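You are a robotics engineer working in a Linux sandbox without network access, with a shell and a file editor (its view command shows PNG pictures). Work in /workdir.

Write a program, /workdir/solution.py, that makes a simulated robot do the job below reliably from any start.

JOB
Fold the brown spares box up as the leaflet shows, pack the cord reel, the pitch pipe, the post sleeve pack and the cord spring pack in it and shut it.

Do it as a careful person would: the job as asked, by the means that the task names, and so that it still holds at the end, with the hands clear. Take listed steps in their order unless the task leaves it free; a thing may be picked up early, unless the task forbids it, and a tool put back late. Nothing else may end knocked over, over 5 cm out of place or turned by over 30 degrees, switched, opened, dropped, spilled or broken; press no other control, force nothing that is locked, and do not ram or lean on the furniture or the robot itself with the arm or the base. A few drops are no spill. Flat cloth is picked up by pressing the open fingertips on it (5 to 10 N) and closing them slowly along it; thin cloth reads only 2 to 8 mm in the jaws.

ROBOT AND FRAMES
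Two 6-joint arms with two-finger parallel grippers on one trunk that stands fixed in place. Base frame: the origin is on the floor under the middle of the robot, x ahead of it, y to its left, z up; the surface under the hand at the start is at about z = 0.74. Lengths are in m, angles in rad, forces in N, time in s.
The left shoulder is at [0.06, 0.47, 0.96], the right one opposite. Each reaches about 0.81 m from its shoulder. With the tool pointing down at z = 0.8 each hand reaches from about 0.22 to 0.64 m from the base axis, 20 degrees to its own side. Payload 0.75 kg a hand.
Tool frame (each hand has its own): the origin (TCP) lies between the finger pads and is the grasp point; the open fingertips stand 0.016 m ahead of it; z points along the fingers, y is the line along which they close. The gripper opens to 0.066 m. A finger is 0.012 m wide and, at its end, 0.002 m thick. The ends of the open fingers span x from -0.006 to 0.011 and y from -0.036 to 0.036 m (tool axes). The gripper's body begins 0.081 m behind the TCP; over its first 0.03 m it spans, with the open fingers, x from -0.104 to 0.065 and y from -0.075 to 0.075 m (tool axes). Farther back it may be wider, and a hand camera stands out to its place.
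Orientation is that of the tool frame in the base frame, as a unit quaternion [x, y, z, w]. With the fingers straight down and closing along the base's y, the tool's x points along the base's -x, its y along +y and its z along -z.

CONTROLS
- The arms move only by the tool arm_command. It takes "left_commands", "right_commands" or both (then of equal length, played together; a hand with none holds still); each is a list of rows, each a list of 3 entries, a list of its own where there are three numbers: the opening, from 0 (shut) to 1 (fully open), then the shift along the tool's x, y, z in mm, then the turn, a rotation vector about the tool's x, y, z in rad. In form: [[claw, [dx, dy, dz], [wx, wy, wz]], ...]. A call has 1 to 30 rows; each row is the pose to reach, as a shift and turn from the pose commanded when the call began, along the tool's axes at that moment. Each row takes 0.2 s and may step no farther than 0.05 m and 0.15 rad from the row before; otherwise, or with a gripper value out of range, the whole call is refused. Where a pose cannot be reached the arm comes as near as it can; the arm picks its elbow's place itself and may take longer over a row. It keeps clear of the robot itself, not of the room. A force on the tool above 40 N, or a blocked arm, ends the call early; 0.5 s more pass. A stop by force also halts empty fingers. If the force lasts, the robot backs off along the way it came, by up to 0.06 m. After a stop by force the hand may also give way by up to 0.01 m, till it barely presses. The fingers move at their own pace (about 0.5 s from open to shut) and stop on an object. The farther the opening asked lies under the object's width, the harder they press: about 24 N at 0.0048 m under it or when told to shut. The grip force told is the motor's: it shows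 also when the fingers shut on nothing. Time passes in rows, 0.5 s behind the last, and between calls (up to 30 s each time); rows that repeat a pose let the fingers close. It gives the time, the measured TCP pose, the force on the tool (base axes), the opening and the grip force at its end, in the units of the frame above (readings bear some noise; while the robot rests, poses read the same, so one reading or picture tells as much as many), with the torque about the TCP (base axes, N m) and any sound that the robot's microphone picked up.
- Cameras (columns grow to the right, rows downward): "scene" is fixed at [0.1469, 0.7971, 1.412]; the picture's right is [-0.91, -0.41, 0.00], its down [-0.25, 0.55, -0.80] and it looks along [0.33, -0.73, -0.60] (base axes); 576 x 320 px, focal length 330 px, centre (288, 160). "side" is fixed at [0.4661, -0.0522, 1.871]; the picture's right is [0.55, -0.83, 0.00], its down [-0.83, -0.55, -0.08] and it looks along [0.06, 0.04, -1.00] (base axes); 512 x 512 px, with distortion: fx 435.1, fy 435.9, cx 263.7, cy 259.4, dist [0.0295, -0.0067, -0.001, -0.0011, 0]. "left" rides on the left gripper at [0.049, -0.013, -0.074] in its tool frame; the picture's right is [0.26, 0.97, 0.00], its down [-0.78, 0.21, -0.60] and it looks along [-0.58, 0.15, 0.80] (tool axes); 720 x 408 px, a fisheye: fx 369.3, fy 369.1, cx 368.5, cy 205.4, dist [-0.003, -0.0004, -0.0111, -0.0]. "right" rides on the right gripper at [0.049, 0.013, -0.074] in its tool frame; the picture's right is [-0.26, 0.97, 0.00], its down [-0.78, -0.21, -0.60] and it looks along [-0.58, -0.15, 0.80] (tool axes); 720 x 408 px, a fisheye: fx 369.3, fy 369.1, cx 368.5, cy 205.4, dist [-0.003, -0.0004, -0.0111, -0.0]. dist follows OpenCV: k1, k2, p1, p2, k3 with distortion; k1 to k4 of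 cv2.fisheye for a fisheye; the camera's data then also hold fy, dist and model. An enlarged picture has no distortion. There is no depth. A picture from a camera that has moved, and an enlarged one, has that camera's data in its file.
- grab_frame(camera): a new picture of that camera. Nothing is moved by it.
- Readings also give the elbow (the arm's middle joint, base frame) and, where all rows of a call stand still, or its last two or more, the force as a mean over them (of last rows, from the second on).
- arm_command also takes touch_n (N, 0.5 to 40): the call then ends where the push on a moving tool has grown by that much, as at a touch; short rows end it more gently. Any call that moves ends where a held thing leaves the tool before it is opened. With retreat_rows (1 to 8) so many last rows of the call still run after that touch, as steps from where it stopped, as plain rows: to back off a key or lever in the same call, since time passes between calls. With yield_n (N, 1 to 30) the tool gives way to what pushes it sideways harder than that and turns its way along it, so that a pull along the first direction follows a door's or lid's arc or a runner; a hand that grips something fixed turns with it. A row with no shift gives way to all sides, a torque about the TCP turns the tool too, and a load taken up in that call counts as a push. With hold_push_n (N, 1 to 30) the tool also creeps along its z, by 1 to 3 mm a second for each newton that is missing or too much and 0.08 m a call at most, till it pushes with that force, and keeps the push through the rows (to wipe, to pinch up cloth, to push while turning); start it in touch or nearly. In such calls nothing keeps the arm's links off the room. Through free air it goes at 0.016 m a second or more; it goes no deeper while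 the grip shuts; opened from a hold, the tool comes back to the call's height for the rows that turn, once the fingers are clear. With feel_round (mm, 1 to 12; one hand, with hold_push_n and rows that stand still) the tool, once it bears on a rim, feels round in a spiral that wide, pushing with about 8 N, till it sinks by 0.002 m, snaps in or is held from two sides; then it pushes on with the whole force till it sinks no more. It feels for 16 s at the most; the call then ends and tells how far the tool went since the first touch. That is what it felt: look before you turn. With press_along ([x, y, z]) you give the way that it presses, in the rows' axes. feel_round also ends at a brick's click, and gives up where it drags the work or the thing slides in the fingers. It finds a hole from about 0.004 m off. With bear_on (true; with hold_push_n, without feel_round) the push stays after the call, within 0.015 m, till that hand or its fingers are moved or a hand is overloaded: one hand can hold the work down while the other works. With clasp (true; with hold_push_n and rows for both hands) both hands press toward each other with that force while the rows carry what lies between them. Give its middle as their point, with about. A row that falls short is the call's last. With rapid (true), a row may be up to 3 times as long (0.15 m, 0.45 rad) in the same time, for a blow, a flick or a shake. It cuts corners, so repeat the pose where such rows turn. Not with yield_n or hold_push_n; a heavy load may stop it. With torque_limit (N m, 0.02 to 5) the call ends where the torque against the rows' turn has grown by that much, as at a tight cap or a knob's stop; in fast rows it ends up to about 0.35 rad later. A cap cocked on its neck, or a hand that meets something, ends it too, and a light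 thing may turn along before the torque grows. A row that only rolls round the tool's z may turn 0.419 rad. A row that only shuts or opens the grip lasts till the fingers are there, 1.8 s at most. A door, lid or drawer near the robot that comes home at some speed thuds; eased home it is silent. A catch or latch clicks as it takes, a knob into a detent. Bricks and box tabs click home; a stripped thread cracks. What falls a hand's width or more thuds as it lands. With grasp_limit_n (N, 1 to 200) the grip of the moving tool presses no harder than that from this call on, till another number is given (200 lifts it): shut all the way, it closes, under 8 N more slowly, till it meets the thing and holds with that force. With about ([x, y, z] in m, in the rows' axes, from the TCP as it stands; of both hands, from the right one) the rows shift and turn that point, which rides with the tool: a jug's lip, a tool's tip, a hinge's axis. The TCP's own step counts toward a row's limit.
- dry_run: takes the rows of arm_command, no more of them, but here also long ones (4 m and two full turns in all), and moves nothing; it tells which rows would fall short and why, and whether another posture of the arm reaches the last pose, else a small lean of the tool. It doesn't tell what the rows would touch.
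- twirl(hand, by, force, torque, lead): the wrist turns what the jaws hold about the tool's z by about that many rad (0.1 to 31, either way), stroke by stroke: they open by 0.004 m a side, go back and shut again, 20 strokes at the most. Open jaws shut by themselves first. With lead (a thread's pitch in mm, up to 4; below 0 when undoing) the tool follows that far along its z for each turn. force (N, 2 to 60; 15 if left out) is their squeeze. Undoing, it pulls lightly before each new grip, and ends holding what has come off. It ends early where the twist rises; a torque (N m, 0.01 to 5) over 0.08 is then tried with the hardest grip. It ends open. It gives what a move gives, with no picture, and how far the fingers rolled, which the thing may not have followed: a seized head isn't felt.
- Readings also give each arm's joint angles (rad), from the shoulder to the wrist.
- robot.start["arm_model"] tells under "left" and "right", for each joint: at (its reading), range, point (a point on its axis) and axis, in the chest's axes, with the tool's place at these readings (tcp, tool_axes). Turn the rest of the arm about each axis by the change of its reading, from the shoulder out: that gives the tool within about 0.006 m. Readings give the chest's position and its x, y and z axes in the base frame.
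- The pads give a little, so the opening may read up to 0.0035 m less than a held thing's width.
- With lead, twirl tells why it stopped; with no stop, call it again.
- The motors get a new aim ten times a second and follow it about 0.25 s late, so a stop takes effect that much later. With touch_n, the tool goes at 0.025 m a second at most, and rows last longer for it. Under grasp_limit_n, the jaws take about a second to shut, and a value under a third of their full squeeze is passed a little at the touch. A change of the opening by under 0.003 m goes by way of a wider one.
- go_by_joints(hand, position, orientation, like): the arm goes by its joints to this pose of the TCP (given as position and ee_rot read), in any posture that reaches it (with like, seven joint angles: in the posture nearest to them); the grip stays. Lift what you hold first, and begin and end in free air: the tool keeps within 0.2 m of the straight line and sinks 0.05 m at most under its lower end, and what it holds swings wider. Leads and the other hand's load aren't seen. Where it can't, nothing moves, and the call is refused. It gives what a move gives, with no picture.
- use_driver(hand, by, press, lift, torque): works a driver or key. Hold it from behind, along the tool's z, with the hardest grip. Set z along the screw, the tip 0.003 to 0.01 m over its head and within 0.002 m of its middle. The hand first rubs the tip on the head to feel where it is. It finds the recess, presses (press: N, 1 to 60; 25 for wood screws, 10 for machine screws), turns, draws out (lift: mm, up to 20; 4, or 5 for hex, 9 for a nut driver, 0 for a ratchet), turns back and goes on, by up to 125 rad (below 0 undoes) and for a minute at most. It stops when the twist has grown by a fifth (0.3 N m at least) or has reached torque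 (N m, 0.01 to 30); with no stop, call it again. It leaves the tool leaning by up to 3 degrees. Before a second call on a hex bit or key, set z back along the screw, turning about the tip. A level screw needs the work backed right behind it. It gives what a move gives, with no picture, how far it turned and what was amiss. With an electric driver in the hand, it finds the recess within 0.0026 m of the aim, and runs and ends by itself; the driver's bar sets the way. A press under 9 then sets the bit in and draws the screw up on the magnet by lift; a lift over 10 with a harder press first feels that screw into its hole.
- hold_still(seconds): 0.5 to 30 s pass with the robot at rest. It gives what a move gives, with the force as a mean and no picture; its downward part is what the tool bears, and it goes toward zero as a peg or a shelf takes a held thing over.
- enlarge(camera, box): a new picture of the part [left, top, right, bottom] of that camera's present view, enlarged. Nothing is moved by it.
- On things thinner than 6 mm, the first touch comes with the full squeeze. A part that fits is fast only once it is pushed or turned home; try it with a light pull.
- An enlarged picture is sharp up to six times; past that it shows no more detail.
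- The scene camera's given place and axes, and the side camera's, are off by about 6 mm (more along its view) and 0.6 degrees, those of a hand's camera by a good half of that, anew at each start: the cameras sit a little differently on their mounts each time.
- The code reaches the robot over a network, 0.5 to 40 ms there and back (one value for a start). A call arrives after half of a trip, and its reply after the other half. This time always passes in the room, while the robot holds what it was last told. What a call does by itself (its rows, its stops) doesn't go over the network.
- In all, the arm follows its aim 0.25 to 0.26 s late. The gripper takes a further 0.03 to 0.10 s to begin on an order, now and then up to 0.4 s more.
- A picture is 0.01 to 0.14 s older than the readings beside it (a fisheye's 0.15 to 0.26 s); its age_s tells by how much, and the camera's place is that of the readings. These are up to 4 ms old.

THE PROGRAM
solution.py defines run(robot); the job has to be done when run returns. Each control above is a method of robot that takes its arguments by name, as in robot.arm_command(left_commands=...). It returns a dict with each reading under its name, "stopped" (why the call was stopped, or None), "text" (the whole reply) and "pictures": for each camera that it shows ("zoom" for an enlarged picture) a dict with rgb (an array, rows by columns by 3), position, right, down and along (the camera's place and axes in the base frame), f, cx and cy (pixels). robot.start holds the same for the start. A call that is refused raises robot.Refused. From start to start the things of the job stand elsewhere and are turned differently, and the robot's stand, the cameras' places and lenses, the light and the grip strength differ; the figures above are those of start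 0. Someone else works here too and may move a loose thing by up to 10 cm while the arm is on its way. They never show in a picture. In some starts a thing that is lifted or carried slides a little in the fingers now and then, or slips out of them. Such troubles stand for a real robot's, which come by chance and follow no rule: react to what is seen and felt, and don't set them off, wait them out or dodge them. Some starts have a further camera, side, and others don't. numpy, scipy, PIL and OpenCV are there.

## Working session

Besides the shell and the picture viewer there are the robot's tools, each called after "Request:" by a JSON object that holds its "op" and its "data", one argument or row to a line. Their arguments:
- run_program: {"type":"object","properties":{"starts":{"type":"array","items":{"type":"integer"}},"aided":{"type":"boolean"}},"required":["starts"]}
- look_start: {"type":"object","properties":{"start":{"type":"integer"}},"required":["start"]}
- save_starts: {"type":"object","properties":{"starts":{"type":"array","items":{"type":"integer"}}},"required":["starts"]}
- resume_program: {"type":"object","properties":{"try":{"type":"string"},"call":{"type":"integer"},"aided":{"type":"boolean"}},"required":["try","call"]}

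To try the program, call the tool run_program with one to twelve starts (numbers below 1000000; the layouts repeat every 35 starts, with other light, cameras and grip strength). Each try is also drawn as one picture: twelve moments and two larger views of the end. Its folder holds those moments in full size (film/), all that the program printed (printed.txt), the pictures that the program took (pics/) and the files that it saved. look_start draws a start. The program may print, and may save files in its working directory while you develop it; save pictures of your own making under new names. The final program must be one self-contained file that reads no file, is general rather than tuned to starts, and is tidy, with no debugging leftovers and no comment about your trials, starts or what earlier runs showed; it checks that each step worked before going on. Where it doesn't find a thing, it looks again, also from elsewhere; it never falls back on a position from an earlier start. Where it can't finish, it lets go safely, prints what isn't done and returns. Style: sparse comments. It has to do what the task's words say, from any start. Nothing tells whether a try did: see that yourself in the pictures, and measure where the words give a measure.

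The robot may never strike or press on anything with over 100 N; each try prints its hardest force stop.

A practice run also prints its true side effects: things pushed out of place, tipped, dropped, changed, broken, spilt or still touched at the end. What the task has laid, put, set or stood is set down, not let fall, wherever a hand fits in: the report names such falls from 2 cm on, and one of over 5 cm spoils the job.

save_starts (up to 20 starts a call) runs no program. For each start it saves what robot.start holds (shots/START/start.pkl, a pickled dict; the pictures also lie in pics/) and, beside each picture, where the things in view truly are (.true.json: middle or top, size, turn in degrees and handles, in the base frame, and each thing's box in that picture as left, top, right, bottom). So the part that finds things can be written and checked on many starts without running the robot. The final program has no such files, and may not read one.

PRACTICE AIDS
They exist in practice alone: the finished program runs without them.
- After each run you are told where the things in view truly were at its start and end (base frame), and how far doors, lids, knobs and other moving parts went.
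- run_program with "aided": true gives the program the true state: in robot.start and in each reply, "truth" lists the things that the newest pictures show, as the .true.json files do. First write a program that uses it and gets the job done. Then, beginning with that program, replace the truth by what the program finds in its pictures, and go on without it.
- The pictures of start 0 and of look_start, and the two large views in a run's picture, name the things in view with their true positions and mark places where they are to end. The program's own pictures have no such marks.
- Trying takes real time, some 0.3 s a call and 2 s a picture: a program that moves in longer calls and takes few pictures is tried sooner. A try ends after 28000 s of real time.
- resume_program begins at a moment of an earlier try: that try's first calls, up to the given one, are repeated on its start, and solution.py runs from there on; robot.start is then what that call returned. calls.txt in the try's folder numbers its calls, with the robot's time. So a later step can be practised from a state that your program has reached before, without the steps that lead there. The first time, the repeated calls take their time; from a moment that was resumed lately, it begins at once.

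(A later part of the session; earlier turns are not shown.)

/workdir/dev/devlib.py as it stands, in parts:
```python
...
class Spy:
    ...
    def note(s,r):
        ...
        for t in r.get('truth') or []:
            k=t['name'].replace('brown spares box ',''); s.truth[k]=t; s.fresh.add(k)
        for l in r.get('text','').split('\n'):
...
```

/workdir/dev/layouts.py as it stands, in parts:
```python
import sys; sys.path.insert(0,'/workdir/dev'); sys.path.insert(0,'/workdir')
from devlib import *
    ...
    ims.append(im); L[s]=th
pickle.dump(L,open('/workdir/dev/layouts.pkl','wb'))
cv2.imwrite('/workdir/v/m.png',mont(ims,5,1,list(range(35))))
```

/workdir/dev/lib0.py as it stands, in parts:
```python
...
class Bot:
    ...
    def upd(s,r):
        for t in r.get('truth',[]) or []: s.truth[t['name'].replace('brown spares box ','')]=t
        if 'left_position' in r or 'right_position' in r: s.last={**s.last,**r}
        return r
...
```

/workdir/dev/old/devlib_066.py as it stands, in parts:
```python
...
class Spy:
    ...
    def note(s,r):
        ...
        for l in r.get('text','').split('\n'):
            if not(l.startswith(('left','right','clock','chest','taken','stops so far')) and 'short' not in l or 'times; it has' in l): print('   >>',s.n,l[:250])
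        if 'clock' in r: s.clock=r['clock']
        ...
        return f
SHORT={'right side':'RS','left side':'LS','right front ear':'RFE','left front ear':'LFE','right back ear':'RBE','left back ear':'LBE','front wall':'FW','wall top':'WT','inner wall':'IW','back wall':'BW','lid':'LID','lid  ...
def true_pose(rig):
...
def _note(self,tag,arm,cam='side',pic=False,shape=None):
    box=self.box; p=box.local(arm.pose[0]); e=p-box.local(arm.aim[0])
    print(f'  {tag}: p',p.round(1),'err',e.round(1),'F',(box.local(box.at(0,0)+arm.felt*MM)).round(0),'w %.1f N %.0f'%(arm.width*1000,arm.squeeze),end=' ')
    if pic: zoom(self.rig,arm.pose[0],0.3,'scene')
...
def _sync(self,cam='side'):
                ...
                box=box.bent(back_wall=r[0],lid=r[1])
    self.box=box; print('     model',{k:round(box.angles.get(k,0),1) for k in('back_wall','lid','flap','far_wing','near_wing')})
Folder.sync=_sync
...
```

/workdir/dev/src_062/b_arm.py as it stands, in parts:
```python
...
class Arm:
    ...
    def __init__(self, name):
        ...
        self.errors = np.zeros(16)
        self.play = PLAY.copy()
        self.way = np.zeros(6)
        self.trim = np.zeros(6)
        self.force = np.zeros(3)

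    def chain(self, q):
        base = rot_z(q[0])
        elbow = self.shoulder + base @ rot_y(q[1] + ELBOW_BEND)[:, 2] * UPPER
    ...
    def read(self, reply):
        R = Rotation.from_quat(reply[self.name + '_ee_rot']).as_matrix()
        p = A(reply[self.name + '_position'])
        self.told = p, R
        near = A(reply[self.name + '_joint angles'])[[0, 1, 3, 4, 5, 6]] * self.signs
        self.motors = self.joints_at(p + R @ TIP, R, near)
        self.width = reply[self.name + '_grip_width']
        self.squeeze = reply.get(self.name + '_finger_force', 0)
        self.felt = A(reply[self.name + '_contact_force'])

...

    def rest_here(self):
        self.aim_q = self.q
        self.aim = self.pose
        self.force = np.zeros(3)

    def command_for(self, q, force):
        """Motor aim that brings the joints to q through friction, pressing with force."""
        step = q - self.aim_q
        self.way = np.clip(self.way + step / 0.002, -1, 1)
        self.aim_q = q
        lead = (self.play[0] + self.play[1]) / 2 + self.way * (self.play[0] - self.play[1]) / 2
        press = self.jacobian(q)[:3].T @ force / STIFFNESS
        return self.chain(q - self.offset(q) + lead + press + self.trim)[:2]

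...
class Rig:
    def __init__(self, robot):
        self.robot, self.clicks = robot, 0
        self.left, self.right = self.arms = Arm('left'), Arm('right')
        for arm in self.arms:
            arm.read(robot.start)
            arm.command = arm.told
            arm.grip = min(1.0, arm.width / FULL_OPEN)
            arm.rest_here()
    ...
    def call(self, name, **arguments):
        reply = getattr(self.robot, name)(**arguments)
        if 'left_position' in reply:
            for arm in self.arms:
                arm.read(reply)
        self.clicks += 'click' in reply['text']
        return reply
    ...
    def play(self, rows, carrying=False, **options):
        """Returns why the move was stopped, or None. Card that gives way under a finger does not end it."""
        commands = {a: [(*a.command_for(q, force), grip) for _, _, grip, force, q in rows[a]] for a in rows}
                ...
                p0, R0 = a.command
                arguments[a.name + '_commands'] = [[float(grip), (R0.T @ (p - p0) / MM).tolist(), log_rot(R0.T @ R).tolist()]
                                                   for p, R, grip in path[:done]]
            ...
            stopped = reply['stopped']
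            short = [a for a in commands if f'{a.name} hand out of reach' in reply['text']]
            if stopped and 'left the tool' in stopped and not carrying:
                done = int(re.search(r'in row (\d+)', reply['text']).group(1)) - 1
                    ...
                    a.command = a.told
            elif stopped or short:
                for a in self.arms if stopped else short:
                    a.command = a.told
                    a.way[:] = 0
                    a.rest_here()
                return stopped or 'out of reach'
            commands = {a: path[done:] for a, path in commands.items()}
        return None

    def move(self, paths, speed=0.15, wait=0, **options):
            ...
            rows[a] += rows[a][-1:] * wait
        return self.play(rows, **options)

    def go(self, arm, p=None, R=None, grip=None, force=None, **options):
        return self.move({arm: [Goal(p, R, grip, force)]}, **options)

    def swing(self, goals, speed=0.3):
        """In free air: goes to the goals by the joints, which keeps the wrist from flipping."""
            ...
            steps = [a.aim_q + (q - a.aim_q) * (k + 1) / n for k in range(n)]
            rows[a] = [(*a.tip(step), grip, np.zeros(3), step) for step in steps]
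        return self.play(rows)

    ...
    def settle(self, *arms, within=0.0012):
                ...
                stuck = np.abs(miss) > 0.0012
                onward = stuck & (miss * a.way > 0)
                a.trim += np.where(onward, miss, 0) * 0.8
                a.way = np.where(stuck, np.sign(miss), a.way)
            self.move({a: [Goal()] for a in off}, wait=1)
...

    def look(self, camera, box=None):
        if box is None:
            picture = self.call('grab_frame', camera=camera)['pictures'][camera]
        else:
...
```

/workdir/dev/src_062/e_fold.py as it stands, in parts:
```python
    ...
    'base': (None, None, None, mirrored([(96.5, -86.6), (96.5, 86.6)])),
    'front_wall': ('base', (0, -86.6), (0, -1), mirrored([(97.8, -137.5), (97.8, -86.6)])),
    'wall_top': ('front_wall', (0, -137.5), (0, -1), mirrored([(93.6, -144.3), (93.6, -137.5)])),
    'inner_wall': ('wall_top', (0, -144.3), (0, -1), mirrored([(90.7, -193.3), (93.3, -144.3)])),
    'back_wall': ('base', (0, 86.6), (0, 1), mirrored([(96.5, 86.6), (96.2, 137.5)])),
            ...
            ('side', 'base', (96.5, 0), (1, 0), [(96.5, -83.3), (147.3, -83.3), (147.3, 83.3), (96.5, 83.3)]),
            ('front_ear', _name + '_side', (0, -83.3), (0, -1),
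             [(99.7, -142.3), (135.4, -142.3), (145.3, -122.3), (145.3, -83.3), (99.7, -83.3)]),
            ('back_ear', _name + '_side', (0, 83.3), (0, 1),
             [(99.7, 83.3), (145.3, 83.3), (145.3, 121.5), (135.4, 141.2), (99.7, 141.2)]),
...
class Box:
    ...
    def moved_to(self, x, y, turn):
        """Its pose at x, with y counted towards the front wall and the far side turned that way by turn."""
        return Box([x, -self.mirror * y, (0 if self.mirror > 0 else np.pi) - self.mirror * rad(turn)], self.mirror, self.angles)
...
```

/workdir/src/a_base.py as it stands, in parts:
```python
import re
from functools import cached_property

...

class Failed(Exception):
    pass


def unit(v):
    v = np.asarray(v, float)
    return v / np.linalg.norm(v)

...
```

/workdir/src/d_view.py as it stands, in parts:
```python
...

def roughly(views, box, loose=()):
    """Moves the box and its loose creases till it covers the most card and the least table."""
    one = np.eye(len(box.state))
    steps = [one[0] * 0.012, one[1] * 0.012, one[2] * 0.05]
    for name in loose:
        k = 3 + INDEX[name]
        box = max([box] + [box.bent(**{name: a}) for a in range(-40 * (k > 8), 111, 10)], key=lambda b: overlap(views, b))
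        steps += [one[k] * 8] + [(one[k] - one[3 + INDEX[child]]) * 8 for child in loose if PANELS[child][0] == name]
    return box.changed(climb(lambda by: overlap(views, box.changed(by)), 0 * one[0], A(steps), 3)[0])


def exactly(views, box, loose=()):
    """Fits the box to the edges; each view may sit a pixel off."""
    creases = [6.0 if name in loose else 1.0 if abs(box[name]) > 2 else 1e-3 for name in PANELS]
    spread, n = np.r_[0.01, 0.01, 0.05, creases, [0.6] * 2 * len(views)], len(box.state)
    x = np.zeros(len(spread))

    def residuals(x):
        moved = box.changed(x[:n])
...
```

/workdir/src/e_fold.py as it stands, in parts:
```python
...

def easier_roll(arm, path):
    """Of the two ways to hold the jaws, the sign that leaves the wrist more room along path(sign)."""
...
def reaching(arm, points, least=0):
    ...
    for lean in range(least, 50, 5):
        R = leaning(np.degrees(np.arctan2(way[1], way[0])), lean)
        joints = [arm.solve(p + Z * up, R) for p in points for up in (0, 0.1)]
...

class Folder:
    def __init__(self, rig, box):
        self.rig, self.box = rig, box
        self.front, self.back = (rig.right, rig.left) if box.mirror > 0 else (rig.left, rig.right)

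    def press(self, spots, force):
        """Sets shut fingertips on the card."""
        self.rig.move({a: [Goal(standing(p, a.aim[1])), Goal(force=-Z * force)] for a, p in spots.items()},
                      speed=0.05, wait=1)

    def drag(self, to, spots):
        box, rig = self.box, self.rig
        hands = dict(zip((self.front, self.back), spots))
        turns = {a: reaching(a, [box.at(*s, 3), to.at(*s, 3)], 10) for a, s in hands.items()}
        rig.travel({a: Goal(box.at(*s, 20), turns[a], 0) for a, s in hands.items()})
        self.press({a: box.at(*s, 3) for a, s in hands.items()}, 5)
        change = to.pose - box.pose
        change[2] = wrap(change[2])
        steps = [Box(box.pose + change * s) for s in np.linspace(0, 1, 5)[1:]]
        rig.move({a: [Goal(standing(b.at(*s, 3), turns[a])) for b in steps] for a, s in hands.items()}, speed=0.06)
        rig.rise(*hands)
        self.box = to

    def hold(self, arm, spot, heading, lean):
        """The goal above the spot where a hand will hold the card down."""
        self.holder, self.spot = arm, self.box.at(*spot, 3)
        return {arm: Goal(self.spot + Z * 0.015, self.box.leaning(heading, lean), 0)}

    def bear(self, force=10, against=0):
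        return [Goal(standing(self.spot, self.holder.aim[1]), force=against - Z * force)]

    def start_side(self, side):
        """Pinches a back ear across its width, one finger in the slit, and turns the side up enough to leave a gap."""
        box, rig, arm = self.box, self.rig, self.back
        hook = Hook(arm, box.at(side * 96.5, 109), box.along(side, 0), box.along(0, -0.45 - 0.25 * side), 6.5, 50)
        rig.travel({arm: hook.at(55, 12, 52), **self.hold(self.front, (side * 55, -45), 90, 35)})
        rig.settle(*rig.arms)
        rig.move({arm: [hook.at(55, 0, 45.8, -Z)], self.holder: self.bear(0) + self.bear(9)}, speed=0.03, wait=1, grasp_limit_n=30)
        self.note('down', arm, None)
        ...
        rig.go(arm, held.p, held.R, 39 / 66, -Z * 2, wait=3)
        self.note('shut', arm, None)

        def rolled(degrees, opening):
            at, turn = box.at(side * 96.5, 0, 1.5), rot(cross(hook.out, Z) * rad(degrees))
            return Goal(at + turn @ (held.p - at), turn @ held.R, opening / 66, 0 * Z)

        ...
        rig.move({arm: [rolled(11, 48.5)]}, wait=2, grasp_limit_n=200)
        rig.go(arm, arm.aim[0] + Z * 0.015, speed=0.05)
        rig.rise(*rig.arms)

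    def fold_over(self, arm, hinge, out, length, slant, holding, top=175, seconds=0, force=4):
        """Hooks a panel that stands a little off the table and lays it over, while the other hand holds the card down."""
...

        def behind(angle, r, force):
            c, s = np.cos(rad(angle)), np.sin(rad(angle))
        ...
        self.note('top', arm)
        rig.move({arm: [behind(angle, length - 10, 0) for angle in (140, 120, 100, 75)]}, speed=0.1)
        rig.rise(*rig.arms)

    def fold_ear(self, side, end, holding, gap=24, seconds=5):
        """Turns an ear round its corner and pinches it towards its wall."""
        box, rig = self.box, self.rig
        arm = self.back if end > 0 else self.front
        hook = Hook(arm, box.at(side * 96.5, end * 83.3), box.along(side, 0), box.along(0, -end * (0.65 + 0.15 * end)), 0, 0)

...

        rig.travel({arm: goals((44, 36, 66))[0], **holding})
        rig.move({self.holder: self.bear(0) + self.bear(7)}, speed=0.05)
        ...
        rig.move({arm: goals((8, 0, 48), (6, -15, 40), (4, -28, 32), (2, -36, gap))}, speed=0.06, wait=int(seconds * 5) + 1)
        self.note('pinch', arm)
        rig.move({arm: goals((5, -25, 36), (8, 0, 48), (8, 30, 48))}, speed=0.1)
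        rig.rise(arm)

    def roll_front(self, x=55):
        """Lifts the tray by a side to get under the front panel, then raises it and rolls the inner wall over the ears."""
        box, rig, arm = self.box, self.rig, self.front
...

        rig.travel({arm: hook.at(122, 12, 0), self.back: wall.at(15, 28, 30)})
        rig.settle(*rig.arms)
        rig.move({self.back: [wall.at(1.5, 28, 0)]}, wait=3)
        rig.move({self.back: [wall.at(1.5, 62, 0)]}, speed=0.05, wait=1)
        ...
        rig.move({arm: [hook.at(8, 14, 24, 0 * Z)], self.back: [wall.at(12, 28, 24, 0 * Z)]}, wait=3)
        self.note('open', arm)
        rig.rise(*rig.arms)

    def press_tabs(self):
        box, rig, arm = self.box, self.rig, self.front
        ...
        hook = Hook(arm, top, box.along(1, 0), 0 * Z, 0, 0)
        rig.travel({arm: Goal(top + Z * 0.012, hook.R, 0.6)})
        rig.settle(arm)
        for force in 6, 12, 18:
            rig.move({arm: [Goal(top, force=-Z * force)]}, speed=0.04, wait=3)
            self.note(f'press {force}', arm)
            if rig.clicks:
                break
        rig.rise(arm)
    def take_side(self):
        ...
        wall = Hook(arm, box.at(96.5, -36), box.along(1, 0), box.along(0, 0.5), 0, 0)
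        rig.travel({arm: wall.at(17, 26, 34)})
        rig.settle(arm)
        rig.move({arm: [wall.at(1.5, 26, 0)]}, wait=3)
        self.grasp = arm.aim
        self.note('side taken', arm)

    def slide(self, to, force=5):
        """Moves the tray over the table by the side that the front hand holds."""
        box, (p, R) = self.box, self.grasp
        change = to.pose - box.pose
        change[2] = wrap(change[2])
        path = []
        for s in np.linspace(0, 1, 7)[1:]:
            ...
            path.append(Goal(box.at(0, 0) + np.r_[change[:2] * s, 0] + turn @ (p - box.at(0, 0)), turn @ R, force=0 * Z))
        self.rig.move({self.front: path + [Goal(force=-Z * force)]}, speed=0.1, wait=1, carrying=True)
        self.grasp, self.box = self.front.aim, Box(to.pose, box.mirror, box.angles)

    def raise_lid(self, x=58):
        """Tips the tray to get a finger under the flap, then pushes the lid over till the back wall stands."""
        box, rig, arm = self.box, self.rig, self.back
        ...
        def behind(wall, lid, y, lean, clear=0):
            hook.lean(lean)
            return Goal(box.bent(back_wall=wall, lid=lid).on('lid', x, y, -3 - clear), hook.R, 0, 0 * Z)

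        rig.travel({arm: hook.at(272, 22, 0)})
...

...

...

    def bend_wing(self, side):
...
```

View /workdir/v/m.png

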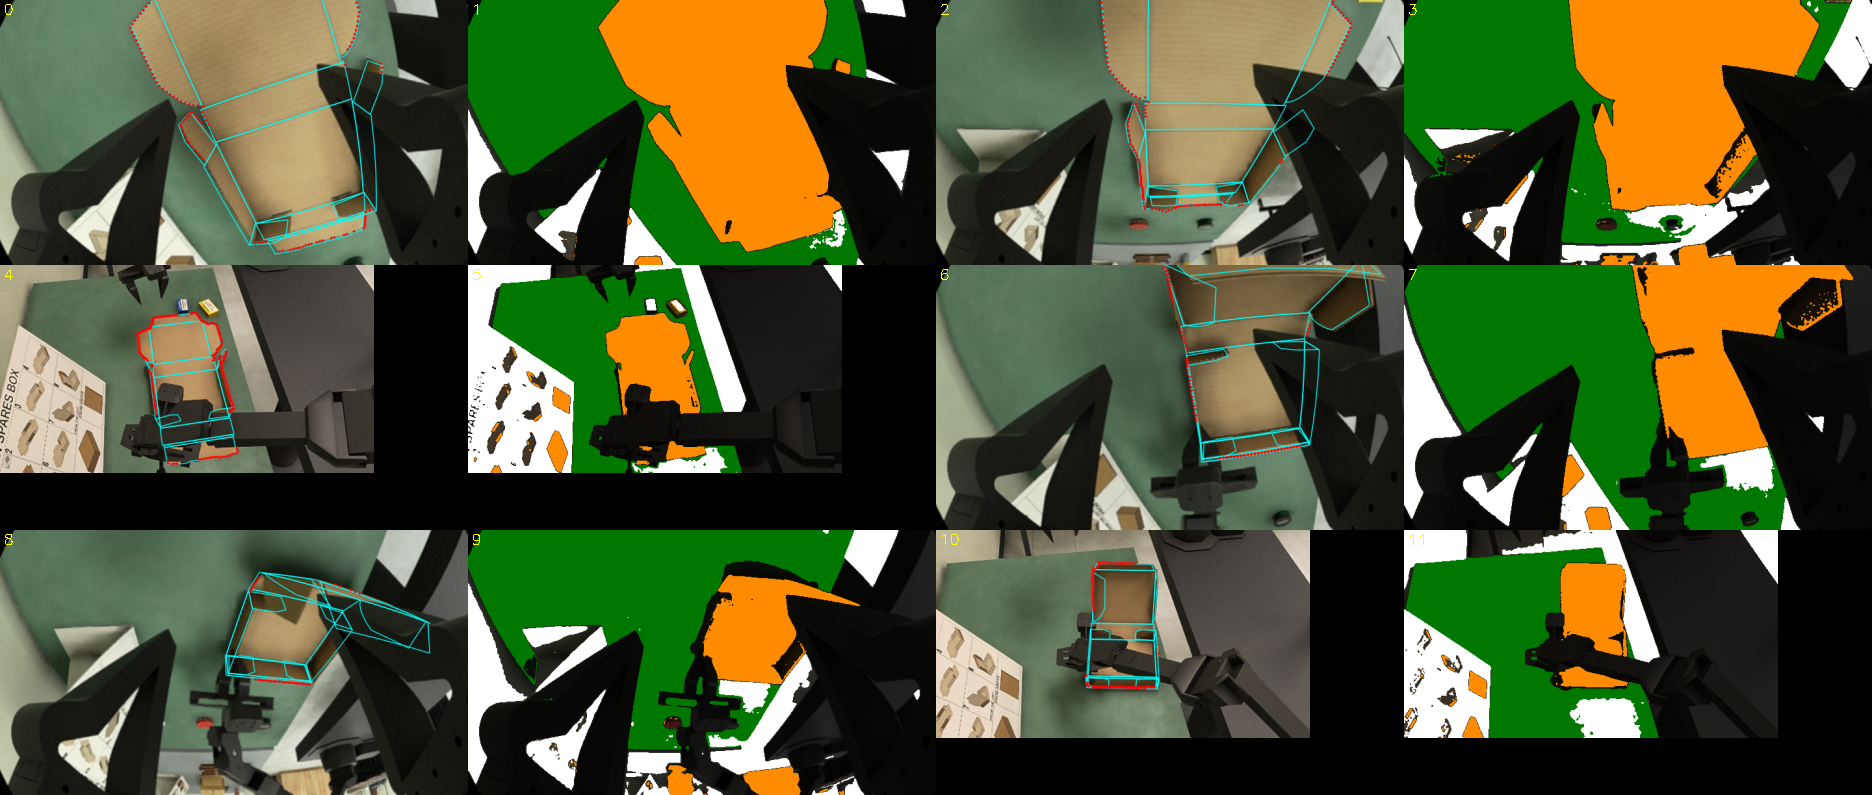

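```bash
cd /workdir
python3 - <<'E'
s=open('/workdir/src/a_base.py').read()
s=s.replace("from functools import cached_property","from functools import cached_property, partial\nfrom itertools import product")
s=s.replace('''class Failed(Exception):
    pass
''','''class Failed(Exception):
    """A step that cannot go on as planned."""


class Stopped(Failed):
    """A move that the robot broke off."""
''')
open('/workdir/src/a_base.py','w').write(s)
s=open('/workdir/src/b_arm.py').read()
s=s.replace("""        self.play = PLAY.copy()
        self.way = np.zeros(6)
        self.trim = np.zeros(6)
""","""        self.way = np.zeros(6)
        self.trim = np.zeros((2, 6))
""")
s=s.replace("""        lead = (self.play[0] + self.play[1]) / 2 + self.way * (self.play[0] - self.play[1]) / 2
""","""        up, down = PLAY + self.trim
        lead = (up + down) / 2 + self.way * (up - down) / 2
""").replace("lead + press + self.trim)","lead + press)")
s=s.replace("""    def rest_here(self):
        self.aim_q = self.q
        self.aim = self.pose
        self.force = np.zeros(3)
""","""    def rest_here(self):
        self.command, self.aim_q, self.aim = self.told, self.q, self.pose
        self.force, self.way = np.zeros(3), np.zeros(6)

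    def correct(self, errors):
        self.aim_q = self.aim_q + self.offset(self.aim_q, errors) - self.offset(self.aim_q)
        self.aim, self.errors = self.tip(self.aim_q), errors
""").replace("""        self.force = np.zeros(3)

    def chain""","""
    def chain""").replace("""        self.way = np.zeros(6)
        self.trim""","        self.trim")
s=s.replace("            arm.command = arm.told\n            arm.grip","            arm.grip")
s=s.replace("""        self.robot, self.clicks = robot, 0
""","""        self.robot, self.clicks = robot, 0
        self.errors = {name: np.zeros(len(spread)) for name, spread in SPREADS.items()}
        self.scene = View(robot.start['pictures']['scene'], 'scene', None, self.errors['scene'])
""")
s=s.replace("self.clicks += 'click' in reply['text']","self.clicks += reply['text'].count('click')")
s=s.replace('''"""Returns why the move was stopped, or None. Card that gives way under a finger does not end it."""''','''"""Card that gives way under a finger does not end the move."""''')
s=s.replace("""            elif stopped or short:
                for a in self.arms if stopped else short:
                    a.command = a.told
                    a.way[:] = 0
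                    a.rest_here()
                return stopped or 'out of reach'
            commands = {a: path[done:] for a, path in commands.items()}
        return None
""","""            elif stopped or 'hand out of reach' in reply['text']:
                for a in self.arms:
                    a.rest_here()
                raise Stopped(stopped or 'a hand fell short')
            commands = {a: path[done:] for a, path in commands.items()}
""").replace("""            short = [a for a in commands if f'{a.name} hand out of reach' in reply['text']]\n""","")
s=s.replace("        return self.play(rows, **options)","        self.play(rows, **options)").replace("        return self.move({arm: [Goal(p, R, grip, force)]}, **options)","        self.move({arm: [Goal(p, R, grip, force)]}, **options)")
s=s.replace("def swing(self, goals, speed=0.3):","def swing(self, goals, speed=0.3, wait=0, **options):").replace("for step in steps]\n        return self.play(rows)","for step in steps + [q] * wait]\n        self.play(rows, **options)")
s=s.replace("""                onward = stuck & (miss * a.way > 0)
                a.trim += np.where(onward, miss, 0) * 0.8
""","""                a.trim += np.where(stuck & (miss * a.way > 0), [np.maximum(miss, 0), np.minimum(miss, 0)], 0) * 0.8
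""")
s=s[:s.index("    def look(self, camera")]+'''    def let_go(self, height):
        """Opens what is shut on something, rises, and sets the commanded poses anew."""
        moves = [{a: [Goal(grip=min(1, a.width / FULL_OPEN + 0.25), force=0 * Z)] * 3} for a in self.arms if a.width > 0.0012]
        moves += [{a: [Goal(A([*a.aim[0][:2], z]), force=0 * Z)]} for a in sorted(self.arms, key=lambda a: -a.aim[0][2])
                  for z in np.arange(a.aim[0][2] + 0.05, TABLE + height + 0.05, 0.05)]
        for move in moves:
            try:
                self.move(move, speed=0.1)
            except Failed:
                continue
        for a in self.arms:
            p, R = a.told
            try:
                self.call('go_by_joints', hand=a.name, position=p.tolist(), orientation=Rotation.from_matrix(R).as_quat().tolist(),
                          like=np.insert(a.motors * a.signs, 2, 0).tolist())
            except self.robot.Refused:
                pass
            a.rest_here()
            a.command = p, R

    def look(self, arm):
        picture = self.call('grab_frame', camera=arm.name)['pictures'][arm.name]
        return View(picture, arm.name, arm, arm.errors)

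    def overview(self, points):
        """The part of the scene camera's picture that holds the points, enlarged."""
        uv, size = self.scene.project(points), self.scene.card.shape[::-1]
        low, high = np.clip(uv.min(0), 0, A(size) - 40), np.clip(uv.max(0), 40, size)
        picture = self.call('enlarge', camera='scene', box=[int(v) for v in (*low, *high)])['pictures']['zoom']
        return View(picture, 'scene', None, self.errors['scene'])

    def look_from(self, goals):
        self.swing(goals, wait=2)
        return [self.look(a) for a in goals]


'''
open('/workdir/src/b_arm.py','w').write(s)

s=open('/workdir/src/d_view.py').read()
a=s.index("def roughly("); b=s.index("def exactly(")
s=s[:a]+'''def roughly(views, box, loose=()):
    """Moves the box and its loose creases till it covers the most card and the least table."""
    def score(b):
        if not all(-70 * ('ear' in name or name == 'flap') - 3 <= b[name] <= 125 for name in loose):
            return -np.inf
        return overlap(views, b) - 1e-6 * np.abs(b.state - expected)[3:].sum()

    expected, one = box.state, np.eye(len(box.state))
    steps = [one[0] * 0.012, one[1] * 0.012, one[2] * 0.05]
    box = box.changed(climb(lambda by: score(box.changed(by)), 0 * one[0], A(steps), 2)[0])
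    for name in loose:
        k = 3 + INDEX[name]
        box = max([box] + [box.bent(**{name: a}) for a in range(-60, 121, 10)], key=score)
        steps += [one[k] * 8] + [(one[k] - one[3 + INDEX[child]]) * 8 for child in loose if PANELS[child][0] == name]
    return box.changed(climb(lambda by: score(box.changed(by)), 0 * one[0], A(steps), 3)[0])


'''+s[b:]
s=s.rstrip('\n')+'''


CELL = 0.004
GRID = np.stack(np.meshgrid(np.arange(0.1, 0.9, CELL), np.arange(-0.76, 0.76, CELL), [TABLE], indexing='ij'), -1)[:, :, 0]


def from_above(views, shows, height=0.0):
    """Which cells of the table any view shows as asked."""
    return np.any([sample(shows(v), v.project(GRID + Z * height)) for v in views], 0)


def cells(points):
    return np.round((A(points) - GRID[0, 0])[..., 1::-1] / CELL).astype(np.int32)


def ring(inner, outer):
    r = np.hypot(*np.mgrid[-14:15, -14:15]) * CELL
    kernel = (r >= inner) & (r < outer)
    return lambda mask: cv2.filter2D(mask.astype(np.float32), -1, kernel / kernel.sum(), borderType=cv2.BORDER_CONSTANT)


def find_box(views, box):
    """Looks for a box of this shape all over the table."""
    card = from_above(views, lambda v: v.card) & ~from_above(views, lambda v: v.table | v.pale)
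    card = cv2.blur((card & (GRID[..., 0] < 0.7)).astype(np.float32), (51, 51))
    middle = GRID[card >= 0.9 * card.max()].mean(0)
    tries = [Box(np.r_[0, 0, yaw, box.state[3:]]) for yaw in rad(np.arange(5, 360, 20))]
    tries = [b.placed([*(middle - b.outlines().mean(0))[:2], b.pose[2]]) for b in tries]
    tries = sorted(tries, key=lambda b: -overlap(views, b))[:4]
    return max((roughly(views, b) for b in tries), key=lambda b: overlap(views, b))


class Item:
    def __init__(self, name, size, colour):
        self.name, self.size, self.colour = name, A(size) * MM, colour
        self.round = size[0] == size[1]
        self.p, self.yaw, self.packed = None, 0.0, False

    def corners(self, x, y, yaw):
        turns = np.arange(20) * np.pi / 10
        outline = np.c_[np.cos(turns), np.sin(turns)] if self.round else A([[1, 1], [-1, 1], [-1, -1], [1, -1]])
        return A([[(*corner, z) for corner in outline / 2] for z in (0.1, 1)]) * self.size @ rot_z(yaw).T + [x, y, TABLE]

    def find(self, views):
        """Looks for its colour with table or card around it, then fits its shape."""
        ground = from_above(views, lambda v: v.table | v.card, self.size[2])
        shown = from_above(views, COLOURS[self.colour], self.size[2]) & ~ground
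        radius = self.size[0] / 2
        share, around = ring(0, radius * 0.85)(shown), ring(radius + 0.008, radius + 0.02)(ground)
        score = share * around * (share > (0.6 if self.colour == 'black' else 0.15)) * (around > 0.4)
        if not score.any():
            return False
        p = GRID[np.unravel_index(score.argmax(), score.shape)]
        patches = []
        for v in views:
            u, w = v.project(p + Z * self.size[2]).astype(int)
            half = int(0.07 / v.pixel(p))
            if 0 < u < v.card.shape[1] and 0 < w < v.card.shape[0]:
                part = np.s_[max(w - half, 0):w + half, max(u - half, 0):u + half]
                votes = 1.0 * (COLOURS[self.colour](v) | v.pale & ~v.table)[part] - (v.table | v.card)[part]
                patches.append((v, votes, [part[1].start, part[0].start]))

        def covered(x):
            total, corners = 0, self.corners(*x)
            for v, votes, origin in patches:
                uv = np.round((v.project(corners) - origin) * 16).astype(np.int32)
                for outline in cv2.convexHull(uv.reshape(-1, 2)), uv[1]:
                    total += np.sum(votes * cv2.fillConvexPoly(np.zeros(votes.shape, np.uint8), outline, 1, shift=4))
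            return total

        seeds = [A([*p[:2], yaw]) for yaw in ([0] if self.round else rad(np.arange(0, 180, 20)))]
        steps = np.diag([0.004, 0.004, 0.14])[:3 - self.round]
        x = climb(covered, max(seeds, key=covered), steps, 4)[0]
        self.p, self.yaw = A([*x[:2], TABLE]), x[2]
        return True


COLOURS = {
    'black': lambda v: (v.bright < 0.6) & (v.warm > 0.08) & ~v.card & ~v.table,
    'red': lambda v: v.warm > 0.8,
    'yellow': lambda v: (v.yellow > 0.45) & (v.warm > 0.15) & (v.warm < 0.6) & (v.bright > 0.6),
    'blue': lambda v: (v.yellow < -0.4) & (v.warm < 0.1) & (v.bright > 0.45),
}
ITEMS = [('cord reel', (50, 50, 22), 'black'), ('pitch pipe', (53, 53, 18), 'red'),
         ('post sleeve pack', (70, 42, 20), 'yellow'), ('cord spring pack', (62, 36, 18), 'blue')]


'''
open('/workdir/src/d_view.py','w').write(s)
E
cat > /tmp/t2.py <<'E'
import sys; sys.path.insert(0,'/workdir/dev')
import glob,pickle,time
exec(''.join(open(f).read() for f in sorted(glob.glob('/workdir/src/[a-d]*.py'))))
np.set_printoptions(precision=1,suppress=True,linewidth=170)
L=pickle.load(open('/workdir/dev/layouts.pkl','rb'))
for s in range(35):
    d=pickle.load(open(f'/workdir/shots/{s}/start.pkl','rb')); b=L[s]['brown spares box']
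    V=[View(d['pictures'][c],c,None,np.zeros(6)) for c in('scene','side')]
    t=time.time(); box=find_box(V,Box([0,0,0])); e=box.pose-[*b['centre'][:2],rad(b['yaw'])]; e[2]=wrap(e[2]); o=[]
    t1=time.time()-t
    for spec in ITEMS:
        i=Item(*spec); T=L[s][i.name]; ok=i.find(V[1:])
        o.append(str(np.r_[(i.p-T['centre'])[:2]*1000,[] if i.round else np.degrees(wrap(2*(i.yaw-rad(T['yaw'])))/2)].round().astype(int)) if ok else '-')
    print(s,e*[1000,1000,57.3],round(misfit(V,box),2),*o,round(t1,1),round(time.time()-t-t1,1))
E
python3 /tmp/t2.py
```

```text
0 [-4.2 -0.2  0.2] 0.02 [-9  8] [-13   6] [-15   6  -3] [-13   6   3] 0.4 0.3
1 [ -42.7 -136.1 -177.7] 0.03 [-163 -116] [3 1] [7 1 1] [ 4 -7  0] 0.4 0.2
2 [ -76.6 -135.9  176.7] 0.02 [ -22 -521] [-7 -7] [-1 -6  2] [-8 -4  0] 0.4 0.2
3 [-3.5  0.4 -0.3] 0.01 [-34 -17] [-8 -4] [-9 -5 -1] [-6 -2  0] 0.4 0.2
4 [ 7.7 14.9 -0.3] 0.05 [ 176 -161] [ -1 -11] [-3 -6 -1] [ 2 -7  5] 0.4 0.2
5 [  22.4 -131.9  179.9] 0.04 [  70 -109] - - [ 5  1 -1] 0.3 0.2
6 [ 0.1 -2.3 -0.8] 0.01 [ 123 -194] [-5  5] [-6  1  0] [-4 -1  1] 0.4 0.2
7 [  32.1 -143.3  178.7] 0.04 [  65 -156] [5 3] [-1  3  4] [ 0  3 -6] 0.4 0.2
8 [ 1.1  8.6 -0.4] 0.01 [ 248 -690] [-3 14] [-2 17  8] [-5 14  1] 0.4 0.2
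9 [  38.1 -141.4 -179.8] 0.03 [-115 -245] - [ -9 -16 -36] [-4  0 -1] 0.4 0.2
10 [6.  0.5 0.3] 0.01 [ 117 -116] [5 2] [ 7 -5  2] [ 7 -3  2] 0.4 0.3
11 [ -63.  -137.9  178.3] 0.02 [-1 -7] [-2 -4] [-6 -4  5] [-5 -4  2] 0.4 0.2
12 [ 0.5 -3.3  0.4] 0.02 [  90 -155] [ 7 -5] [ 6 -7  1] [ 6 -4 -1] 0.4 0.2
13 [-3.8  6.5 -0.7] 0.01 [ 172 -222] [3 8] [-3  6 -6] [-1  5  1] 0.4 0.2
14 [ 5.2 -0.8 -0.9] 0.03 [  50 -374] [-5 -1] [ 1  5 -1] [-4  7 -1] 0.4 0.2
15 [ 1.  17.8  4.3] 0.05 [289 -85] [-12   1] [-12   7   1] [-6  5 -1] 0.4 0.2
16 [-0.9 12.   2.1] 0.04 [  78 -604] [-16   4] [ 5 11 54] [-11  10   1] 0.4 0.2
17 [-5.9 -8.1 -0.4] 0.01 [ -41 -180] [-6 -5] [-3 -5 -2] [-4 -4  1] 0.4 0.2
18 [-1.6 -3.8 -1.3] 0.01 [ -21 -570] [-4 -3] [  6 -10   3] [ 3 -5  0] 0.4 0.2
19 [-8.2 -1.4  0.1] 0.01 [  29 -480] [-5  0] [-4  1 -5] [-5 -2 -1] 0.4 0.2
20 [-14.6   4.5   0.1] 0.01 [-16   0] [-17   2] [-11   3   0] [-16  -3   1] 0.3 0.2
21 [  -8.1 -151.1 -179.7] 0.03 [ 184 -830] [ 1 -4] - - 0.4 0.2
22 [ 0.7 -2.9  0.7] 0.01 [ 117 -476] [ 2 -9] [-3 -8  0] [  2 -11  -1] 0.4 0.2
23 [ -27.7 -149.2  178.7] 0.03 [ 233 -323] [1 3] [0 6 1] [3 5 1] 0.3 0.2
24 [ 0.7  1.3 -0.2] 0.02 [147 -58] [-2  2] [-1  6 -2] [-4  3  3] 0.4 0.2
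25 [ 1.2  8.3 -0.1] 0.03 [ -34 -581] [2 2] [ 14   5 -87] - 0.4 0.2
26 [ 0.6  6.  -1.2] 0.01 [ 193 -530] [-1 -2] - [ 0 -9 76] 0.4 0.2
27 [  -2.9 -148.1 -179.6] 0.03 [-166 -548] [ 5 -1] [ 7 -2  1] [ 8 -7  0] 0.4 0.3
28 [-9.5  4.7 -1.1] 0.03 [2 4] [7 5] [ 9  6 14] [ 5 -3  0] 0.4 0.2
29 [  20.4 -149.1 -178.9] 0.04 [ 7 -3] [ 4 -2] [ 1 -5  2] [ 3 -4  1] 0.4 0.2
30 [ 9.7 -7.3 -0.8] 0.03 [440 103] [7 5] [ 1  0 10] [ 4  3 -1] 0.4 0.2
31 [ -64.1 -142.3 -177.3] 0.02 [ 151 -638] [ 3 -7] [ 0 -4 -1] - 0.3 0.2
32 [-2.2  6.5  1.1] 0.02 [-7 -2] [-7 -1] [-2 -2 48] [-2  0 -2] 0.3 0.2
33 [-3.6 -1.6  0.3] 0.02 [  46 -348] [-2  5] [1 2 2] [ 0  2 -1] 0.3 0.2
34 [4.4 6.4 0.5] 0.01 [-4 15] [1 8] [ 7 -7 63] [9 9 0] 0.4 0.3
```

```bash
cd /workdir; python3 - <<'E'
s=open('/workdir/src/d_view.py').read()
s=s.replace("""    tries = sorted(tries, key=lambda b: -overlap(views, b))[:4]
    return max((roughly(views, b) for b in tries), key=lambda b: overlap(views, b))
""","""    score = partial(overlap, views)
    tries = [roughly(views, b) for mirror in (1, -1) for b in sorted((b for b in tries if b.mirror == mirror), key=score)[-2:]]
    return max(tries, key=score)
""")
s=s.replace("""        score = share * around * (share > (0.6 if self.colour == 'black' else 0.15)) * (around > 0.4)
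        if not score.any():
""","""        score = share * around
        if score.max() < (0.5 if self.colour == 'black' else 0.12):
""")
open('/workdir/src/d_view.py','w').write(s)

s=open('/workdir/src/e_fold.py').read()
s=s.replace("R = leaning(np.degrees(np.arctan2(way[1], way[0])), lean)","R = leaning(bearing(way), lean)")
a=s.index("class Folder:"); b=s.index("    def hold(self")
s=s[:a]+'''class Folder:
    """The moves that fold the box. Each begins and ends with the hands free."""

    def __init__(self, rig, box):
        self.rig, self.box = rig, box
        self.front, self.back = (rig.right, rig.left) if box.mirror > 0 else (rig.left, rig.right)

    def approach(self, goals, height=0.1):
        """Brings the hands close, then makes sure that the box has stayed where it was."""
        self.rig.travel(goals, height)
        self.rig.settle(*goals)
        views = [self.rig.look(a) for a in goals]
        self.note_near(views)
        if misfit(views, self.box) > 0.06:
            raise Failed('the box has moved')

    def drag(self, to):
        """Draws the blank over the table under two fingertips."""
        box, rig = self.box, self.rig
        spots = {self.front: (0, -20), self.back: (0, 240)}
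        turns = {a: reaching(a, [box.at(*s, 3), to.at(*s, 3)], 10) for a, s in spots.items()}

        def on(share, push=0):
            b = box.changed((to.state - box.state) * share)
            return {a: [Goal(standing(b.at(*s, 3), turns[a]), force=unit(to.at(*s) - box.at(*s)) * push - Z * 5)]
                    for a, s in spots.items()}

        self.approach({a: Goal(box.at(*s, 20), turns[a], 0) for a, s in spots.items()})
        rig.move(on(0), speed=0.05, wait=1)
        self.note('pressed', self.front, None)
        self.note('pressed', self.back)
        rig.move({a: [on(share, 2.5)[a][0] for share in np.linspace(0, 1, 6)[1:]] for a in spots}, speed=0.06, wait=1)
        self.note('dragged', self.front, None)
        self.note('dragged', self.back)
        rig.rise(*spots)
        self.box = to

'''+s[b:]
s=s.replace("""        rig.travel({arm: hook.at(55, 12, 52), **self.hold(self.front, (side * 55, -45), 90, 35)})
        rig.settle(*rig.arms)
""","""        self.approach({arm: hook.at(55, 12, 52), **self.hold(self.front, (side * 55, -45), 90, 35)})
""")
s=s.replace("""        self.note('shut', arm, None)
""","""        self.note('shut', arm, None)
        if not 0.042 < arm.width < 0.048:
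            rig.go(arm, grip=48.5 / 66, force=0 * Z, wait=2, grasp_limit_n=200)
            raise Failed('the finger did not find the slit')
""")
s=s.replace("""        rig.go(arm, arm.aim[0] + Z * 0.015, speed=0.05)
        rig.rise(*rig.arms)
""","""        rig.go(arm, arm.aim[0] + Z * 0.015, speed=0.05)
        rig.rise(*rig.arms)
        self.box = box.bent(**{SIDES[side] + '_side': 8})
""")
a=s.index("    def fold_over("); b=s.index("        def behind(angle, r, force):")
s=s[:a]+'''    def fold_side(self, side):
        """Hooks a side that stands a little off the table and lays it over, while the other hand holds the card down."""
        box, rig, name, length = self.box, self.rig, SIDES[side] + '_side', 50.8
        if side > 0:
            arm, y, slant, holding = self.front, -55, 0.5, self.hold(self.back, (-30, 0), -90, 40)
        else:
            arm, y, slant, holding = self.back, 25, -0.2, self.hold(self.front, (40, -40), 90, 40)
        top, force, seconds = (160, 7, 6) if box[name] < 60 else (166, 10, 9)
        hook = Hook(arm, box.at(side * 96.5, y), box.along(side, 0), box.along(0, slant), 10, length)
        self.approach({arm: hook.at(length + 7, 20), **holding})

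'''+s[b:]
s=s.replace("""        rig.move({arm: [behind(angle, length - 10, 0) for angle in (140, 120, 100, 75)]}, speed=0.1)
        rig.rise(*rig.arms)
""","""        rig.move({arm: [behind(angle, length - 10, 0) for angle in (140, 120, 100, 75)]}, speed=0.1)
        rig.rise(*rig.arms)
        self.box = box.bent(**{name: 88})
""")
s=s.replace("    def fold_ear(self, side, end, holding, gap=24, seconds=5):","    def fold_ear(self, side, end):")
s=s.replace("""        arm = self.back if end > 0 else self.front
        hook = Hook(arm, box.at(side * 96.5, end * 83.3)""","""        arm, name = self.back if end > 0 else self.front, ear_name(side, end)
        holding = self.hold(self.front, (0, -15), 90, 22) if end > 0 else self.hold(self.back, (0, 45), -90, 38)
        hook = Hook(arm, box.at(side * 96.5, end * 83.3)""")
a=s.index("        rig.travel({arm: goals((44, 36, 66))[0], **holding})"); b=s.index("        self.note('pinch', arm)")
s=s[:a]+'''        fresh, start = box[name] < 60, min(44, 33 - 36 * np.tan(rad(box[name])))
        self.approach({arm: goals((start, 36, 66) if fresh else (8, 62, 50))[0], **holding})
        rig.move({self.holder: self.bear(0) + self.bear(11)}, speed=0.05)
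        if fresh:
            rig.move({arm: goals((min(0, start), 42, 66), (-25, 36, 66), (-40, 18, 66), (-42, -7, 66))}, speed=0.06, wait=2)
            self.note('105', arm)
            rig.move({arm: goals((-40, 62, 66), (8, 62, 50))}, speed=0.1)
            self.note('back', arm)
        rig.move({arm: goals((8, 0, 48), (6, -15, 40), (4, -28, 32), (2, -36, 24 if fresh else 20))}, speed=0.06, wait=26)
'''+s[b:]
s=s.replace("""(8, 30, 48))}, speed=0.1)
        rig.rise(arm)
""","""(8, 30, 48))}, speed=0.1)
        rig.rise(*rig.arms)
        self.box = box.bent(**{name: 88})
""")
s=s.replace("""        rig.travel({arm: hook.at(122, 12, 0), self.back: wall.at(15, 28, 30)})
        rig.settle(*rig.arms)
""","""        self.approach({arm: hook.at(122, 12, 0), self.back: wall.at(15, 28, 30)})
""")
s=s.replace("""        self.note('open', arm)
        rig.rise(*rig.arms)
""","""        self.note('open', arm)
        rig.rise(*rig.arms)
        self.box = box.bent(front_wall=90, wall_top=90, inner_wall=90)
""")
s=s.replace("""        rig.travel({arm: Goal(top + Z * 0.012, hook.R, 0.6)})
        rig.settle(arm)
""","""        self.approach({arm: Goal(top + Z * 0.012, hook.R, 0.6)})
""").replace("            if rig.clicks:\n","            if rig.clicks > 1:\n")
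s=s.replace("""        rig.travel({arm: wall.at(17, 26, 34)})
        rig.settle(arm)
        rig.move({arm: [wall.at(1.5, 26, 0)]}, wait=3)
        self.grasp = arm.aim
        self.note('side taken', arm)
""","""        self.approach({arm: wall.at(17, 26, 34)})
        rig.move({arm: [wall.at(1.5, 26, 0)]}, wait=3)
        self.note('side taken', arm)
        if not 0.001 < arm.width < 0.006:
            raise Failed('the side is not between the jaws')
        self.grasp = arm.aim
        rig.go(arm, force=-Z * 5, speed=0.05)

    def leave_side(self):
        self.rig.go(self.front, force=0 * Z, speed=0.05)
        self.rig.go(self.front, grip=0.45, wait=3)
        self.rig.rise(self.front)
""")
s=s.replace('''    def slide(self, to, force=5):
        """Moves the tray over the table by the side that the front hand holds."""
        box, (p, R) = self.box, self.grasp
        change = to.pose - box.pose
        change[2] = wrap(change[2])
''','''    def slide(self, to):
        """Moves the tray over the table by its far side."""
        self.take_side()
        box, (p, R) = self.box, self.grasp
        change = to.pose - box.pose
''').replace("""        self.rig.move({self.front: path + [Goal(force=-Z * force)]}, speed=0.1, wait=1, carrying=True)
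        self.grasp, self.box = self.front.aim, Box(to.pose, box.mirror, box.angles)
""","""        self.rig.move({self.front: path}, speed=0.08, wait=1, carrying=True)
        self.box = to
        self.leave_side()
""")
s=s.replace("        rig.travel({arm: hook.at(272, 22, 0)})\n","        self.take_side()\n        rig.travel({arm: hook.at(272, 22, 0)})\n")
s=s.replace("        self.box = box.bent(back_wall=46, lid=29)\n","        self.box = box.bent(back_wall=43, lid=30)\n        self.leave_side()\n")
s=s.replace("        rig.swing({arm: holding(box, sign, 1, 75)})\n        rig.move({arm: [holding(box, sign, 1)]})\n","""        ready = holding(box, sign, 1, 75)
        self.take_side()
        rig.swing({arm: Goal(ready.p + Z * 0.06, ready.R, 1)})
        rig.move({arm: [ready, holding(box, sign, 1)]})
""")
s=s.replace("""        self.note('pinched', arm)
""","""        self.note('pinched', arm)
        if arm.width < 0.001:
            raise Failed('the card is not between the jaws')
""")
s=s.replace("b.angles[panel]","b[panel]").replace("box.angles['lid']","box['lid']").replace("self.box.angles['back_wall']","self.box['back_wall']")
s=s.replace("""        rig.move({arm: [Goal(holding(self.box, sign, back=back_off).p) for back_off in (0, away)]})
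        self.note('free', arm, shape=self.box)
""","""        rig.move({arm: [Goal(holding(self.box, sign, back=back_off).p) for back_off in (0, away)]})
        self.note('free', arm, shape=self.box)
        rig.rise(arm, height=0.28)
        self.leave_side()
""")
s=s.replace("        shapes = [box.bent(**stage) for stage in stages]\n","        shapes = [box.bent(**stage) for stage in stages if stage[panel] > box[panel] + 5]\n")
s=s.replace("""        rig.travel({self.front: stop.at(12, 30, 0), self.back: push.at(170, 45, 0)})
        rig.settle(*rig.arms)
""","""        self.approach({self.front: stop.at(12, 30, 0), self.back: push.at(170, 45, 0)})
""")
s=s.replace("""        rig.rise(*rig.arms, height=0.12)""","""        rig.rise(*rig.arms, height=0.12)
        self.box = box.bent(back_wall=89, lid=91, flap=88)

""")
s=s.replace("def easier_roll(","def ear_name(side, end):\n    return f'{SIDES[side]}_{\"back\" if end > 0 else \"front\"}_ear'\n\n\ndef easier_roll(")
open('/workdir/src/e_fold.py','w').write(s)
E
cat > src/f_pack.py <<'E'
# ---------------------------------------------------------------- packing

GRIP_HEIGHT = 0.005
SLOTS = [(x, y) for y in (34, -34) for x in (43, -43)]


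class Packer:
    """Picks the things up and sets them down. A grasp is the hand's orientation, which turns with the thing."""

    def __init__(self, rig, items):
        self.rig, self.items = rig, items

    @staticmethod
    def gripping(p, R):
        return p + R[:, 2] * [1, 1, 0] * 0.007 + Z * (GRIP_HEIGHT + 0.02 * abs(R[2, 1]))

    def reaches(self, arm, p, R):
        joints = [arm.solve(self.gripping(p, R) + up, R) for up in (0, Z * 0.065)]
        return all(q is not None and q[2] > 0.62 and abs(q[5]) < 2.8 for q in joints)

    def grasps(self, arm, item, most=45):
        """The grasps that the arm reaches, the most upright and roomy first."""
        others = [i.corners(*i.p[:2], i.yaw)[1] for i in self.items if i is not item and i.p is not None]
        others = np.vstack([A([[9, 9, 9]])] + others + [(c + np.roll(c, 1, 0)) / 2 for c in others])
        headings = range(0, 360, 20) if item.round else np.degrees(item.yaw) + A([0, 180])
        found = []
        for heading, lean, tilt in product(headings, range(-min(most, 30), most + 1, 5), (0, 6, -6, 12, -12)[:5 if most else 1]):
            R = leaning(heading, lean) @ rot(X * rad(tilt))
            if self.reaches(arm, item.p, R):
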